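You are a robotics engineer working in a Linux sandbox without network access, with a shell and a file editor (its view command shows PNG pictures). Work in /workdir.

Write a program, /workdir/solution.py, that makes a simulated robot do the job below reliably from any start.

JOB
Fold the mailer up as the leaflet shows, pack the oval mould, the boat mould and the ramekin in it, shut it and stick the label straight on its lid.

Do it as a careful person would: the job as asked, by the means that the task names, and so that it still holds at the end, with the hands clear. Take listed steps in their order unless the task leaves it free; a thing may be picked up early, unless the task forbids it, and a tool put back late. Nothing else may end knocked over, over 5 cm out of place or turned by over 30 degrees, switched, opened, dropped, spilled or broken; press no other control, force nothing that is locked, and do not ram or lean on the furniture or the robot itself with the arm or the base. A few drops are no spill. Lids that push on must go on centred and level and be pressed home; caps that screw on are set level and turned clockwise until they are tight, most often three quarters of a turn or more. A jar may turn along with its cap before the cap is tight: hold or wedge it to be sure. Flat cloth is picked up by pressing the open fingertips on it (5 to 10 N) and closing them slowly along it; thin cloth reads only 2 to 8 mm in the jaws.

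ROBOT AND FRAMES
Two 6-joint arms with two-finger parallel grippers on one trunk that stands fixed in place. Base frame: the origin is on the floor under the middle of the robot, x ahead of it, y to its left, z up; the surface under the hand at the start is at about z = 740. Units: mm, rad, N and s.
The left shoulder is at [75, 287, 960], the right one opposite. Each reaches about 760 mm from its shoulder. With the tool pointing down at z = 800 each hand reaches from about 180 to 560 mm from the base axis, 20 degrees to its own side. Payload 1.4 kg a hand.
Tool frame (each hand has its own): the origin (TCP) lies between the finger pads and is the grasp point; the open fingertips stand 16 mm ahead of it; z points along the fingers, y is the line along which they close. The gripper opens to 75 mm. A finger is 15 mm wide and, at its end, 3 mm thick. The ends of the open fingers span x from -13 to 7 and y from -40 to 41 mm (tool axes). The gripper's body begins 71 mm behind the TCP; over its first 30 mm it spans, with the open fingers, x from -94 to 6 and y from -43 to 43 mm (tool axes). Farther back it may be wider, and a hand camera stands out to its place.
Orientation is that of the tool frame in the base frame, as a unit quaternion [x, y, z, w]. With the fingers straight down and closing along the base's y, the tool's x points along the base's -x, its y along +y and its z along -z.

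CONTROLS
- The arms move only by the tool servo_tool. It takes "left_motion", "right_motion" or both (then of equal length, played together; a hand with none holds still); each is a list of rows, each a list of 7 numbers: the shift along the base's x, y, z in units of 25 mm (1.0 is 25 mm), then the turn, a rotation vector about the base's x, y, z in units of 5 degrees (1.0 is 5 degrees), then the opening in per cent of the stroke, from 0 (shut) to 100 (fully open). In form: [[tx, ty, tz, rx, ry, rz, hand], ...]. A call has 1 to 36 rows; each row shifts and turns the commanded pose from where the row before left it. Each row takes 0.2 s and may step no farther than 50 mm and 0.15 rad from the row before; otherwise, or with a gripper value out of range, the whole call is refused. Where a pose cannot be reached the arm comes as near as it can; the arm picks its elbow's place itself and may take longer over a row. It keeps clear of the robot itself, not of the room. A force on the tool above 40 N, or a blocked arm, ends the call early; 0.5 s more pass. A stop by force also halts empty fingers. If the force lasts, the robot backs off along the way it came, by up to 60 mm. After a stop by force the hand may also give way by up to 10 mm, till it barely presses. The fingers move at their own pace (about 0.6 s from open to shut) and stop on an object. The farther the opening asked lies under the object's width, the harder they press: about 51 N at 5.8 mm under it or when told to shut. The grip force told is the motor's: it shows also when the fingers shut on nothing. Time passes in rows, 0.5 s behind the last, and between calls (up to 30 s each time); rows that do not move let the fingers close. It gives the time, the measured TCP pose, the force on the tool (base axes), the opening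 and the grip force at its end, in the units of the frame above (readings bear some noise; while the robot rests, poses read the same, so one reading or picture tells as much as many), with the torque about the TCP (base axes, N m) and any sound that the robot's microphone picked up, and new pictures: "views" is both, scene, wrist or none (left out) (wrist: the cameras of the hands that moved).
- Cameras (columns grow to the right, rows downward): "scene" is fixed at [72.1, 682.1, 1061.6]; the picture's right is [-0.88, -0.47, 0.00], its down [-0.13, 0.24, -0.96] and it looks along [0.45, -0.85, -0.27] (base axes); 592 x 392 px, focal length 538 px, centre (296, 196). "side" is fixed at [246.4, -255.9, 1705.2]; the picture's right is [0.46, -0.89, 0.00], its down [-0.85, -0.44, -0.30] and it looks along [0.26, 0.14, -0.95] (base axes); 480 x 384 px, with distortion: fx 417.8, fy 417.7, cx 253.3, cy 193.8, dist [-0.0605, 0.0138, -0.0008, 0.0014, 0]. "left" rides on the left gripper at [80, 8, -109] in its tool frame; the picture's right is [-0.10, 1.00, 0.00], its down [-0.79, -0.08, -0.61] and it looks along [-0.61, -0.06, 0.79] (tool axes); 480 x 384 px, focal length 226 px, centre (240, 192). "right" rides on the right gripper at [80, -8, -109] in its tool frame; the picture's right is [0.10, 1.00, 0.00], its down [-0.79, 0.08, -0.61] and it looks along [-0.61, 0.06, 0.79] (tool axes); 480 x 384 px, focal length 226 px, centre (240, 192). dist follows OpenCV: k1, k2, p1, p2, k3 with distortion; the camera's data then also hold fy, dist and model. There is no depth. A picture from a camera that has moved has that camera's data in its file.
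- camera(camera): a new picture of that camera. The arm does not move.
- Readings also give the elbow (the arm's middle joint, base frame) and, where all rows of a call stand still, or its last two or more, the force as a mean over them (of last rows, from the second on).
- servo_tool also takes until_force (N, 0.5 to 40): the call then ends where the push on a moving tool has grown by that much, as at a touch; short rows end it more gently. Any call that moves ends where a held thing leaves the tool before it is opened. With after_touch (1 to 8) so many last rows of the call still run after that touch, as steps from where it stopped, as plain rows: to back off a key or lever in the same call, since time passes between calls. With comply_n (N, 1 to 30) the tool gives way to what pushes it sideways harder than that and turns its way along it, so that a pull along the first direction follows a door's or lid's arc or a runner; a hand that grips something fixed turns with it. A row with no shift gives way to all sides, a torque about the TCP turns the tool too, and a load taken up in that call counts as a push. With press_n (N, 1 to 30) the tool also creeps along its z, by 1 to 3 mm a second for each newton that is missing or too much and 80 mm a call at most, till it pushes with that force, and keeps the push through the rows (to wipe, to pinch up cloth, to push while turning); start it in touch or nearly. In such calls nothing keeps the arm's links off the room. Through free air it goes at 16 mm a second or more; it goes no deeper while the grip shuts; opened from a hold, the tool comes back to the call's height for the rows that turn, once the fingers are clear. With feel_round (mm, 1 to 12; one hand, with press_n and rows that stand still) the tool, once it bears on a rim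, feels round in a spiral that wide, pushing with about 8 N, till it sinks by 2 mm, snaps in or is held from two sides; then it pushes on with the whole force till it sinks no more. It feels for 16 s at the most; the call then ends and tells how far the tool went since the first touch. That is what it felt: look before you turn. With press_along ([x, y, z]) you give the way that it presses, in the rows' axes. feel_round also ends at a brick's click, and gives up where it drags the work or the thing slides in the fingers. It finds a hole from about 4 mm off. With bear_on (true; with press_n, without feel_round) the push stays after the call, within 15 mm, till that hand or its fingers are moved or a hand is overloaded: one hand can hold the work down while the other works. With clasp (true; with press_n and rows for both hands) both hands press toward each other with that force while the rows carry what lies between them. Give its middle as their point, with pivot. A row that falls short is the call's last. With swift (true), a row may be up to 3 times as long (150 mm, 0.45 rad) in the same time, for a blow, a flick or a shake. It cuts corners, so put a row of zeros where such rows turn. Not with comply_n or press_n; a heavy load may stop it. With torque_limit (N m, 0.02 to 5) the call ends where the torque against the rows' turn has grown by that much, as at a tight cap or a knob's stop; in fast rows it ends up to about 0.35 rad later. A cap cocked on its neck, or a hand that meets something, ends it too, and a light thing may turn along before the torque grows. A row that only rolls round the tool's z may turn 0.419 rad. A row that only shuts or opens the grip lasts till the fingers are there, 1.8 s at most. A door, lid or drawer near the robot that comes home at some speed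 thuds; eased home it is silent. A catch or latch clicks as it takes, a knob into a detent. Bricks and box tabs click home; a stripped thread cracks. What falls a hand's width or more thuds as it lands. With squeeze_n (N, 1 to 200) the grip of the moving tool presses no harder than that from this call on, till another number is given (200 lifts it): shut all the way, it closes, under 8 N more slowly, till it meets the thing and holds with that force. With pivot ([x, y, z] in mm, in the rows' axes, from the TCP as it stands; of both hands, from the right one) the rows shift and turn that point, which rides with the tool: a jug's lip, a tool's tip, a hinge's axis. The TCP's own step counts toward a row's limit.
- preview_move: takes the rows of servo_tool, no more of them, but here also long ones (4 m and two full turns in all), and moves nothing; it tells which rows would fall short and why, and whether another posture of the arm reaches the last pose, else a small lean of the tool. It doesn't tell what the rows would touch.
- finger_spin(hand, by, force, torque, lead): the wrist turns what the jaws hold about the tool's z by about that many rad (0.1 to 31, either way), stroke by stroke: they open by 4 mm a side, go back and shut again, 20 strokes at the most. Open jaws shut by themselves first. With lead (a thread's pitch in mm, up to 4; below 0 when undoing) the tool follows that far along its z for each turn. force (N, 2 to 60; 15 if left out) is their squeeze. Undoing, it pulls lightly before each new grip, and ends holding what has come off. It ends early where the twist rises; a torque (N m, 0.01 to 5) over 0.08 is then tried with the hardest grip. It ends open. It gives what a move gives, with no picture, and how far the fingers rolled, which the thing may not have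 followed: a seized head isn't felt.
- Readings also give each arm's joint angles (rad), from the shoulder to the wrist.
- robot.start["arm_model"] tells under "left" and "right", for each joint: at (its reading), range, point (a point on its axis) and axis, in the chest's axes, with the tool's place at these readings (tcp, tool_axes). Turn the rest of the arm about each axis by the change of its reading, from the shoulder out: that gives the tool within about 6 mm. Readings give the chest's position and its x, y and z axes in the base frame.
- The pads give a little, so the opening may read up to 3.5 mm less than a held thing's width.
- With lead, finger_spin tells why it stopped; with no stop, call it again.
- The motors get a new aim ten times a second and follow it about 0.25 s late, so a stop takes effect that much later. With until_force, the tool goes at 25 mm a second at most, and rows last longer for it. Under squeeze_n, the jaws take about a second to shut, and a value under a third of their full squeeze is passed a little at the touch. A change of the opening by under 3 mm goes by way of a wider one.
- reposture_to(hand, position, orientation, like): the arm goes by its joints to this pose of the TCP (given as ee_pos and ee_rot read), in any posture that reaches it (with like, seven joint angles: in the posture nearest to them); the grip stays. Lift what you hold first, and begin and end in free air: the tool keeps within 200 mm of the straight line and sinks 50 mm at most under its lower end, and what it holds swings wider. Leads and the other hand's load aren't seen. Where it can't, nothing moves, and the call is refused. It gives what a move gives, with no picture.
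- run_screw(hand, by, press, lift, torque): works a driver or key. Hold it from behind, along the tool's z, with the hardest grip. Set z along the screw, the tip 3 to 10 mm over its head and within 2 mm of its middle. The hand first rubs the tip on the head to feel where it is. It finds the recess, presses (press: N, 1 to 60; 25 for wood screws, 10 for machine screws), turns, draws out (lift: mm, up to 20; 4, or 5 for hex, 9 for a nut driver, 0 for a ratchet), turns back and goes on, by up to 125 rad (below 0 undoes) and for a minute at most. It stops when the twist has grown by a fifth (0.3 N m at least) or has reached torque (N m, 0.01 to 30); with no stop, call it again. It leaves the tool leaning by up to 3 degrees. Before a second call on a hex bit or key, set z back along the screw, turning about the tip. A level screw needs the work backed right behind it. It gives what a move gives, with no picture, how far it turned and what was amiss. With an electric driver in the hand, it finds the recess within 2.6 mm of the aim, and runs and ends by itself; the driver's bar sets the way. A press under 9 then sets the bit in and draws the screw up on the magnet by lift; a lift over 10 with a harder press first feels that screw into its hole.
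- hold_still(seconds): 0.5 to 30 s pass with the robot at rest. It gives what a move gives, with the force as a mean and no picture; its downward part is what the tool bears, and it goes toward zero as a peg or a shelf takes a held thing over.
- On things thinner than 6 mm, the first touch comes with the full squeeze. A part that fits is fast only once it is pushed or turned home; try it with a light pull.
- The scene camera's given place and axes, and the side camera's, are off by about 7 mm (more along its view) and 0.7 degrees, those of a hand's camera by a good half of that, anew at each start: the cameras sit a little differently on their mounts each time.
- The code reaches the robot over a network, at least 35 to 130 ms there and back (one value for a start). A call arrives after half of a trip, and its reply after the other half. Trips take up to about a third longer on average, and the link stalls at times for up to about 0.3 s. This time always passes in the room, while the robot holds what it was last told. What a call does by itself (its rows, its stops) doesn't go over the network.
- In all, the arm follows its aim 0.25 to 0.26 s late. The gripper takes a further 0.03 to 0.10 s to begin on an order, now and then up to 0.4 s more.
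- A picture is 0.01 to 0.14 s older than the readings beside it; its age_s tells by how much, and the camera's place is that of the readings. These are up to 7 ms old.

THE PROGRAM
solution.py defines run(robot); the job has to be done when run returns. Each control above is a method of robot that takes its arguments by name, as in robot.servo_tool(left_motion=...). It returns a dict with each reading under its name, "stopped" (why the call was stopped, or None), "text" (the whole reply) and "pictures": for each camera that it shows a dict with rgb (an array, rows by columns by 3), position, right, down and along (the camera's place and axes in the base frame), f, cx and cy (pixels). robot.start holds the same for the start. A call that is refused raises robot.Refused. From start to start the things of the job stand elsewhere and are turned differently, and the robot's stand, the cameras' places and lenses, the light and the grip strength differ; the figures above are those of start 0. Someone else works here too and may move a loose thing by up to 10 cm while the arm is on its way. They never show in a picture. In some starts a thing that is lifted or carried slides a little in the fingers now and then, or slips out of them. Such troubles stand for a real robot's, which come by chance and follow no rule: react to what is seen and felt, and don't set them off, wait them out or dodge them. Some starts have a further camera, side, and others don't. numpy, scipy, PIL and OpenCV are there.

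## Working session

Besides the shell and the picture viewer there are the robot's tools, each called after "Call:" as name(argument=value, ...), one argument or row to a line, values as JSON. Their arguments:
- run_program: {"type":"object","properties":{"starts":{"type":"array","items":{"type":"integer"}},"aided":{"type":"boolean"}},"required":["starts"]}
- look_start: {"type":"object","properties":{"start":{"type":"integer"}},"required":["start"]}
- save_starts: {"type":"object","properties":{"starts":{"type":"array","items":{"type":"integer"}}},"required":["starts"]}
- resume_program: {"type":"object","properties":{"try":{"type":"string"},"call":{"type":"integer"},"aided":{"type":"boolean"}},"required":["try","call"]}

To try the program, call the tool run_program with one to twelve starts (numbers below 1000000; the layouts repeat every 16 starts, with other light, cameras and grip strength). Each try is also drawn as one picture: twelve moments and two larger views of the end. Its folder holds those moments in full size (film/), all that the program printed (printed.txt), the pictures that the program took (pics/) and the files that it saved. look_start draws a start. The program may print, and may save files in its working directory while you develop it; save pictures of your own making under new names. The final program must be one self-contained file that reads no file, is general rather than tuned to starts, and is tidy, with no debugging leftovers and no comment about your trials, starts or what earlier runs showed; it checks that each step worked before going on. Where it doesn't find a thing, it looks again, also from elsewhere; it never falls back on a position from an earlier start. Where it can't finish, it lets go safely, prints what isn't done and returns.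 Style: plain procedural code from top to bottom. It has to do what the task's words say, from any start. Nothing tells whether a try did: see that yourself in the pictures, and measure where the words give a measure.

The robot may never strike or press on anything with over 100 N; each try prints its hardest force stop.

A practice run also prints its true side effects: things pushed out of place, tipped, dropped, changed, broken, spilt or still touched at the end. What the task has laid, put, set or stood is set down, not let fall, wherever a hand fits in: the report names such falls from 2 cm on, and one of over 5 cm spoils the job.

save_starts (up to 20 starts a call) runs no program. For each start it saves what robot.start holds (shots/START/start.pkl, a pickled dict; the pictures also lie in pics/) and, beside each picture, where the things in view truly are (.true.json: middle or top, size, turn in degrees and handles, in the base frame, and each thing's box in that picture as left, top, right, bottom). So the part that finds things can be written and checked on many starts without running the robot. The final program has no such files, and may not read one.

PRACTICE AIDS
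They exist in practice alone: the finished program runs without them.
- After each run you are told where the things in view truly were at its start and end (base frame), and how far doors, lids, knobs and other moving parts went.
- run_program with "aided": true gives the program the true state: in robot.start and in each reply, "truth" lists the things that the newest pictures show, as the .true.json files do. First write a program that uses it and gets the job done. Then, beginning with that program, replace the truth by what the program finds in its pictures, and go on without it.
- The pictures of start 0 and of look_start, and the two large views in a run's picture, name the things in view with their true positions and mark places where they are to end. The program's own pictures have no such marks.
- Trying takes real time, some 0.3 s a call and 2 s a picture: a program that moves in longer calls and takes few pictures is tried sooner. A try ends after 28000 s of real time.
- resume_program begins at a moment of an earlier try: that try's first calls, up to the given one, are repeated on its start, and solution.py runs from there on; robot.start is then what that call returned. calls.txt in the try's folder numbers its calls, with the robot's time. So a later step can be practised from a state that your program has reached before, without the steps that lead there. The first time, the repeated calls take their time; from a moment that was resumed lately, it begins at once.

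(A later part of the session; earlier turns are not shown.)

```bash
cd /workdir && ls && wc -l kin.py core.py vis.py cal.py find.py room.py ops.py seen.py steps.py lid.py pack.py begin.py pre.py label.py chain.py && cat chain.py solution.py
```

```text
__pycache__
begin.py
cal.py
chain.py
core.py
d1.txt
d2.txt
dev.py
devlog.py
dry.py
e1.py
e2.py
edit.py
find.py
kin.py
label.py
lid.py
mk.sh
mkstub.sh
mont.py
o.sh
old
ops.py
pack.py
pics
pre.py
rd.sh
replay.py
room.py
runs
seen.py
shots
solution.py
start0
steps.py
sum.sh
t1.py
t10.py
t11.py
t12.py
t13.py
t14.py
t15.py
t16.py
t17.py
t18.py
t19.py
t2.py
t20.py
t21.py
t22.py
t23.py
t24.py
t25.py
t26.py
t27.py
t3.py
t4.py
t5.py
t6.py
t7.py
t8.py
t9.py
vis.py
viz.py
x1.py
   38 kin.py
  140 core.py
  100 vis.py
  160 cal.py
   94 find.py
   58 room.py
   84 ops.py
   59 seen.py
  182 steps.py
  115 lid.py
  114 pack.py
   70 begin.py
   35 pre.py
   53 label.py
   10 chain.py
 1312 total
from label import *
STEPS=[prepare,prefold,fold_walls,fold_ears,fold_sides,pack_moulds,fold_wings,shut_lid,stick_label]
def whole(robot,first=0):
    if first: fresh(robot,L); fresh(robot,R)
    for step in STEPS[first:]: step(robot); mark('_'+step.__name__)
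    for h in HANDS: travel(robot,h,rest(h))
    robot.camera(camera='scene'); print('DONE')
for k,step in enumerate(STEPS): globals()['from_'+step.__name__]=lambda robot,k=k:whole(robot,k)
def t(robot):
    S['ang']={**{n+t:90 for t in 'LR' for n in('outer','top','inner','fear','bear')},'front':89,'back':90}; whole(robot,5)
import sys,os
os.environ['OPENBLAS_NUM_THREADS']='1'
sys.path.insert(0,'/workdir')
import dev,chain
def run(robot): dev.launch(robot,chain.whole,None)
```

```bash
cd /workdir && cat core.py ops.py
```

```text
import numpy as np
from kin import *
HANDS=('left','right')
OTHER={'left':'right','right':'left'}
KP=np.array([80,80,80,10,10,10.])
BAND=np.radians([[-0.55,-1.7,-1.5,-1.0,-0.75,-0.85],[0.55,1.6,0.9,1.1,0.65,0.8]])
PLAY=np.radians([0.11,0.1,0.05,0.05,0.07,0.03])
FLEX=np.radians([0,0.13,0.1,0.6,0.7,0.2])
LAG=np.array([0,0,0,0.8,0.8,0.8])
TIP=np.array([1,0,16.])
TABLE=740.
S={}
def mark(name): pass
def sag(h,q):
    T,P,A=fk(h,q)
    c=np.array([(P[1]+P[2])/2,(P[2]+P[3])/2,(P[3]+P[4])/2,P[5],T[:3,3]+T[:3,:3]@[-35,0,-90]]); m=np.array([1.2,0.9,0.45,0.35,0.7])*9.81e-3
    tau=[0]+[A[j]@np.cross(m[j-1:]@(c[j-1:]-P[j]),[0,0,-1]) for j in range(1,6)]
    return FLEX*(tau-np.array([0,7,6,0.3,0,0]))
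def begin(r):
    for h in HANDS:
        q=six(r,h)
        S[h]=dict(q=q,Tc=readpose(r,h),band=BAND.copy(),way=np.zeros(6),off=np.zeros(6),grip=r[h+'_width'],F=np.zeros(3),unsure=False)
        S[h]['aim']=true_pose(h)
    S['r']=r
def joints(h):
    s=S[h]; return s['q']+s['off']+sag(h,s['q'])
def true_pose(h): return fk(h,joints(h))[0]
def at(T,p): return np.asarray(p,float)@T[:3,:3].T+T[:3,3]
def tip(h,pt=TIP): return at(true_pose(h),pt)
def tool(az,tilt,roll,p,pt=TIP):
    R=rotv([0,0,np.radians(az)])@rotv([0,np.radians(180-tilt),0])@rotv([0,0,np.radians(roll)])
    return pose(R,np.array(p,float)-R@pt)
def shifted(T,d): return pose(T[:3,:3],T[:3,3]+d)
def raised(T,z): return shifted(T,[0,0,z])
def turned(a): return pose(rotv([0,0,np.radians(a)]),[0,0,0])
def line(T0,T1,step=25,rstep=0.1,pt=TIP):
    a,b=at(T0,pt),at(T1,pt); rv=logr(T1[:3,:3]@T0[:3,:3].T)
    n=int(max(1,np.ceil(np.linalg.norm(b-a)/step),np.ceil(np.linalg.norm(rv)/rstep)))
    out=[]
    for t in np.arange(1,n+1)/n:
        R=rotv(rv*t)@T0[:3,:3]; out.append(pose(R,a+(b-a)*t-R@pt))
    return out
def commands(h,track):
    s=S[h]; q=(s['qd'] if np.any(s['F'][:3]) and 'qd' in s else s['q']).copy(); way=s['way'].copy(); seed=joints(h); out=[]; driven=np.zeros(6,bool); first=q; worst=0
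    for T,g,F in track:
        seed,err=ik(h,T,seed)
        worst=max(worst,err)
        qd=seed-s['off']; qd=qd-sag(h,qd); d=qd-q; go=np.abs(d)>np.radians([0.06,0.06,0.08,0.12,0.15,0.3])
        way=np.where(go,np.sign(d),way); q=np.where(go,qd,q); driven|=go
        load=np.zeros(6)
        if np.any(F[:3]):
            Tt,P,A=fk(h,seed); load=(np.cross(A,at(Tt,F[3:6] if len(F)>3 else TIP)-P)@F[:3]+(A@F[6:] if len(F)>6 else 0))/1000/KP
        lead=np.where(way>0,s['band'][1],np.where(way<0,s['band'][0],0))
        out.append((q+lead+load,g,way,q))
    if worst>3: print('UNREACH',h,round(worst),T[:3,3].round())
    if worst>40: raise RuntimeError('out of reach')
    qs=np.array([first]+[o[3] for o in out]); haste=np.r_[LAG*(qs[2:]-qs[:-2])/2,np.zeros((1,6))]
    over=np.max([np.maximum(o[0]-HI,LO-o[0]) for o in out],0)
    if over.max()>0.02: print('CLIP',h,np.degrees(np.maximum(over,0)).round())
    return [(np.clip(o[0]+d,LO,HI),*o[1:]) for o,d in zip(out,haste)],driven
def take(r):
    S['r']=r; S.setdefault('heard',[]).extend(w for w in('click','thud') if w in r['text'])
    for h in HANDS: S[h]['q']=six(r,h)-PLAY*S[h]['way']
def rows_for(plan,n):
    """rows of servo_tool that lead through the planned joint commands, and the plan's index for each row"""
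    last={h:S[h]['Tc'] for h in plan}; rows={h:[] for h in plan}; index=[]
    for k in range(n):
        Ts={h:fk(h,plan[h][k][0])[0] for h in plan}
        ds={h:np.r_[Ts[h][:3,3]-last[h][:3,3],logr(Ts[h][:3,:3]@last[h][:3,:3].T)] for h in plan}
        m=int(max(max(np.linalg.norm(d[:3])/49,np.linalg.norm(d[3:])/0.148) for d in ds.values()))+1
        for h,d in ds.items():
            rows[h]+=[[*map(float,d[:3]/m/25),*map(float,np.degrees(d[3:])/m/5),float(np.clip(plan[h][k][1]/0.75,0,100))]]*m
        last=Ts; index+=[k]*m
    return rows,index
def advance(T,rows,short=0):
    """the robot's commanded pose after rows, the last of which fell short by so much"""
    for k,row in enumerate(np.array(rows)):
        if k==len(rows)-1: row=row*max(0,1-short/max(25*np.linalg.norm(row[:3]),0.1))
        T=pose(rotv(np.radians(5*row[3:6]))@T[:3,:3],T[:3,3]+25*row[:3])
    return T
def number_after(text,word): return float(text.split(word)[1].split()[0])
def play(robot,tracks,learn=True,again=3):
    """move the hands together along tracks of (pose, opening, load), and go on after harmless stops"""
    n=max(len(t) for t in tracks.values()); tracks={h:t+t[-1:]*(n-len(t)) for h,t in tracks.items()}; plan={}; driven={}
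    for h,t in tracks.items(): plan[h],driven[h]=commands(h,[(T,t[k-1][1] if 0<k<n-1 else w,F) for k,(T,w,F) in enumerate(t)])
    rows,index=rows_for(plan,n)
    for a in range(0,len(index),36):
        r=robot.servo_tool(views='none',**{h+'_motion':rows[h][a:a+36] for h in plan})
        short={h:text for h in plan for name,text in r.items() if name.startswith(h+' hand out of reach')}; why=r['stopped'] or next(iter(short.values()),'')
        end=min(a+(int(number_after(why,'row ')) if 'row ' in why else 36),len(index)); k=index[end-1]
        for h in plan:
            S[h]['Tc']=advance(S[h]['Tc'],rows[h][a:end],number_after(short[h],'short by ') if h in short else 0)
            S[h].update(way=plan[h][k][2],qd=plan[h][k][3],aim=tracks[h][k][0],grip=tracks[h][k][1],F=tracks[h][k][2],unsure=h in short or S[h]['unsure'])
        anew={h:readpose(r,h) if r['stopped'] else advance(readpose(S['r'],h),rows.get(h,[])[a:end]) for h in HANDS}; take(r)
        gap=lambda h,T:np.linalg.norm(T[:3,3]-r[h+'_ee_pos'])
        gave_way=any(gap(h,S[h]['Tc'])>45>gap(h,anew[h])+20 for h in plan if not np.any(S[h]['F'][:3]))
        if r['stopped'] or gave_way:
            print('STOP',why[:90] or 'gave way'); bearing={h:[(S[h]['aim'],S[h]['grip'],S[h]['F'])] for h in HANDS if h not in plan and np.any(S[h]['F'][:3])}
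            for h in HANDS:
                S[h].update(Tc=anew[h],unsure=not r['stopped'])
                if h not in bearing: S[h].update(way=np.zeros(6),aim=true_pose(h),F=np.zeros(3))
            harmless='left the tool' in why and not any(S[h].get('load') for h in plan)
            if again and harmless: return play(robot,{**bearing,**{h:t[k:]+t[-1:] for h,t in tracks.items()}},False,again-1)
            if again and not r['stopped']: return play(robot,{**bearing,**{h:track(h,[t[k][0]],t[k][1])+t[k:] for h,t in tracks.items()}},False,again-1)
            if again and bearing: play(robot,bearing,again=0)
            return r
        if short:
            print('NOTE',*short,why)
            return play(robot,{h:t[k+1+3*(3-again):]+t[-1:] for h,t in tracks.items()},False,again-1) if again else r
    for h in plan:
        s=S[h]
        if learn and not np.any(s['F'][:3]):
            short=np.clip(s['qd']-s['q'],-0.01,0.01)
            for j in np.flatnonzero(driven[h]): s['band'][int(s['way'][j]>0),j]+=0.6*short[j]
            s['band']=np.clip(s['band'],BAND-0.03,BAND+0.03)
    return r
def fresh(robot,h):
    """have the robot take a known commanded pose again; the hand must be in free air"""
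    r=robot.hold_still(seconds=0.5); p=np.array(r[h+'_ee_pos'])+[0,0,15]
    take(robot.reposture_to(hand=h,position=list(p),orientation=list(r[h+'_ee_rot']),like=list(r[h+'_joint angles'])))
    S[h].update(Tc=pose(readpose(r,h)[:3,:3],p),aim=true_pose(h),way=np.zeros(6),unsure=False)
def track(h,poses,grip=None,F=(0,0,0),step=25,rstep=0.1,still=1,start=None):
    g=S[h]['grip'] if grip is None else grip; T0=S[h]['aim'] if start is None else start; out=[]
    for T in poses: out+=line(T0,T,step,rstep); T0=T
    return [(T,g,np.array(F,float)) for T in out+[T0]*still]
def miss(h): return tip(h)-at(S[h]['aim'],TIP)
def settle(robot,hands,tol=1.2):
    for i in range(4):
        off=[h for h in hands if np.linalg.norm(miss(h))>tol]
        if not off: break
        play(robot,{h:track(h,[],still=1) for h in off})
def go(robot,h,*poses,tol=None,learn=True,**kw):
    play(robot,{h:track(h,poses,**kw)},learn)
    if tol is not None: settle(robot,[h],tol)
    return S['r']
def lean(h,back,out,spin,p,pt=TIP):
    """tool pose with its point pt at p; the wrist leans toward the robot and to the hand's own side, and spin turns the camera from the robot to that side"""
    s=SIDE[h]; k=np.sin(np.radians(spin))**2; turn=lambda *v:rotv(np.radians(v))
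    R=turn(0,-back*k,0)@turn(-out*s,0,0)@turn(0,-back*(1-k),0)@turn(0,0,-spin*s)@np.diag([-1.,1,-1])
    return pose(R,np.array(p,float)-R@pt)
from cal import *
from dev import P,mark
import dev
def bv(F): return S['box'][:3,:3]@np.array(F,float)
def where(h,pt=TIP): return at(inv(S['box']),tip(h,pt)).round(1)
def A(*names):
    t={dev.short(a['name']):a['now'] for a in dev.R[0].known.values() if 'now' in a}
    new={dev.short(a['name']) for a in dev.R[0].last.get('truth') or []}
    return ' '.join(f"{n}{'=' if n in new else '~'}{t.get(n,'?')}" for n in names)
def key(att,p,w=0,F=(0,0,0)): return np.r_[att,p,w,F].astype(float)
def mv(k,x=0,y=0,z=0,w=0): return k+np.r_[0,0,0,x,y,z,w,0,0,0]
def free(k): return np.r_[k[:7],0,0,0]
def load(k,F): return np.r_[k[:7],F]
def kpose(h,k,side=0):
    s=SIDE[h]; pt=np.array([1,side*s*k[6]/2,16.])
    return S['box']@lean(h,*k[:3],k[3:6]*[1,s,1],pt),k[6],np.r_[bv(k[7:]*[1,s,1]),pt]
def path(h,keys,side=0,step=8,fast=30,still=1):
    T,w,F=kpose(h,keys[0],side); F0=F if np.any(S[h]['F'][:3]) else np.zeros(3)
    out=[(t,w,F0) for t in line(S[h]['aim'],T,fast,0.13)[:-1]]+[(T,w,F)]
    for a,b in zip(keys,keys[1:]):
        n=int(max(1,np.ceil(np.linalg.norm((b-a)[3:6])/step),np.ceil(np.abs(b-a)[:3].max()/6),np.ceil(abs(b-a)[6]/12),np.ceil(np.abs(b-a)[7:].max()/6)))
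        out+=[kpose(h,a+(b-a)*t,side) for t in np.arange(1,n+1)/n]
    return out+out[-1:]*still
def run_keys(robot,h,*keys,tol=None,**kw):
    play(robot,{h:path(h,keys,**kw)})
    if tol: settle(robot,[h],tol)
def cs(a): return np.cos(np.radians(a)),np.sin(np.radians(a))
def press(robot,h,att,p,F=18,w=0,z=3):
    run_keys(robot,h,key(att,[*p,z+45],w),key(att,[*p,z+10],w),step=20,tol=2.5)
    run_keys(robot,h,key(att,[*p,z+10],w),key(att,[*p,z],w),key(att,[*p,z],w,(0,0,-F)),step=5,still=2)
def at_box(h,side=0): return where(h,np.array([1,side*SIDE[h]*S['r'][h+'_width']/2,16.]))*[1,SIDE[h],1]
L,R='left','right'
def true_box():
    a=[a for a in dev.R[0].known.values() if a['name']=='mailer'][0]
    return planar(a['centre'][0],a['centre'][1],a['yaw']+90)
def angles():
    m={'front wall':'front','back wall':'back','lid':'lid','tuck flap':'flap'}
    for s,t in(('left','L'),('right','R')):
        m.update({f'{s} outer wall':'outer'+t,f'{s} wall top':'top'+t,f'{s} inner wall':'inner'+t,f'{s} front ear':'fear'+t,f'{s} back ear':'bear'+t,f'{s} lid wing':'wing'+t})
    return {m[a['name'][7:]]:a['now'] for a in dev.R[0].known.values() if 'now' in a and a['name'][7:] in m}
def sync():
    if 'G' not in S: S['G']=S['box']@inv(true_box())
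    S['box']=S['G']@true_box(); S['ang']={'lid':4,**S.get('ang',{}),**angles()}
def yielding(h,p,n):
    T,P_,A_=fk(h,joints(h)); return ((np.cross(A_,p-P_)@n)**2/KP).sum()/1000
def push(robot,h,keys,N,side=0,most=14,slack=4,grow=0,log=None,step=6):
    """follow keys whose last three entries give the way of the load, and adapt the push to how far the tip lags"""
    for a,b in zip(keys,keys[1:]):
        N+=grow
        for _ in range(3):
            k=lambda k:np.r_[k[:7],k[7:]*N]
            play(robot,{h:path(h,[k(a),k(b)],side,step)[1:]}); a=b
            T,_,F=kpose(h,b,side); p=tip(h,F[3:]); lag=(at(T,F[3:])-p)@F[:3]
            if log: P(log,b[3:6],at_box(h,side),'N',round(N,1),'lag',round(lag,1))
            N=np.clip(N+0.9*lag/yielding(h,p,F[:3]),0.1,most)
            if lag<slack or N==most: break
    return N
def steer(robot,h,keys,side=0,log=None):
    """follow keys, and add to their load what keeps the fingertip on its way in the box's X and Z; tells whether it kept to it"""
    extra=np.zeros(3)
    for a,b in zip(keys,keys[1:]):
        for _ in range(3):
            S[h]['F']=np.zeros(3); play(robot,{h:path(h,[load(k,k[7:]+extra) for k in(a,b)],side,6)[1:]}); a=b
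            lag=(b[3:6]-at_box(h,side))[::2]
            if log: log((b[3:6],extra))
            T,P_,A_=fk(h,joints(h)); J=np.cross(A_,at(T,TIP)-P_)@S['box'][:3,:3:2]
            if np.linalg.norm(lag)>18: return False
            if np.linalg.norm(lag)>1.5: extra[::2]+=np.clip(600*np.linalg.solve(J.T/KP@J,lag),-2,2); extra/=max(1,np.linalg.norm(extra)/8)
            if np.linalg.norm(lag)<3.5: break
    return True
def back_off(robot,h,w,far=90):
    """stop pushing, open the fingers and draw them back along their length"""
    T=S[h]['aim']=true_pose(h); go(robot,h,T,grip=w,still=3,learn=False); go(robot,h,shifted(T,-far*T[:3,2]),step=15)
def spot(name,x,y,off,**ang):
    """a point beside a panel, given as on the flat blank, and the panel's inward normal"""
    T=frames(ang)[IDX[name]]; return at(T,[x,y,THICK/2+off]),T[:3,2]
def ramp(t,ts,vs): return np.interp(t,ts,vs)
def trace(robot,h,tr,n=2,names=(),side=0):
    for i in range(0,len(tr),n):
        play(robot,{h:tr[i:i+n]}); T,_,F=tr[i:i+n][-1]
        P(' tr',(at(inv(S['box'])@T,F[3:] if len(F)>3 else TIP)*[1,SIDE[h],1]),at_box(h,side),A(*names))
def jaw(robot,h,w,**opts):
    r=robot.servo_tool(**{h+'_motion':[[0,0,0,0,0,0,float(w/0.75)]]},**opts); S[h]['grip']=w; take(r)
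    return r[h+'_width'],r[h+'_grip_force']
```

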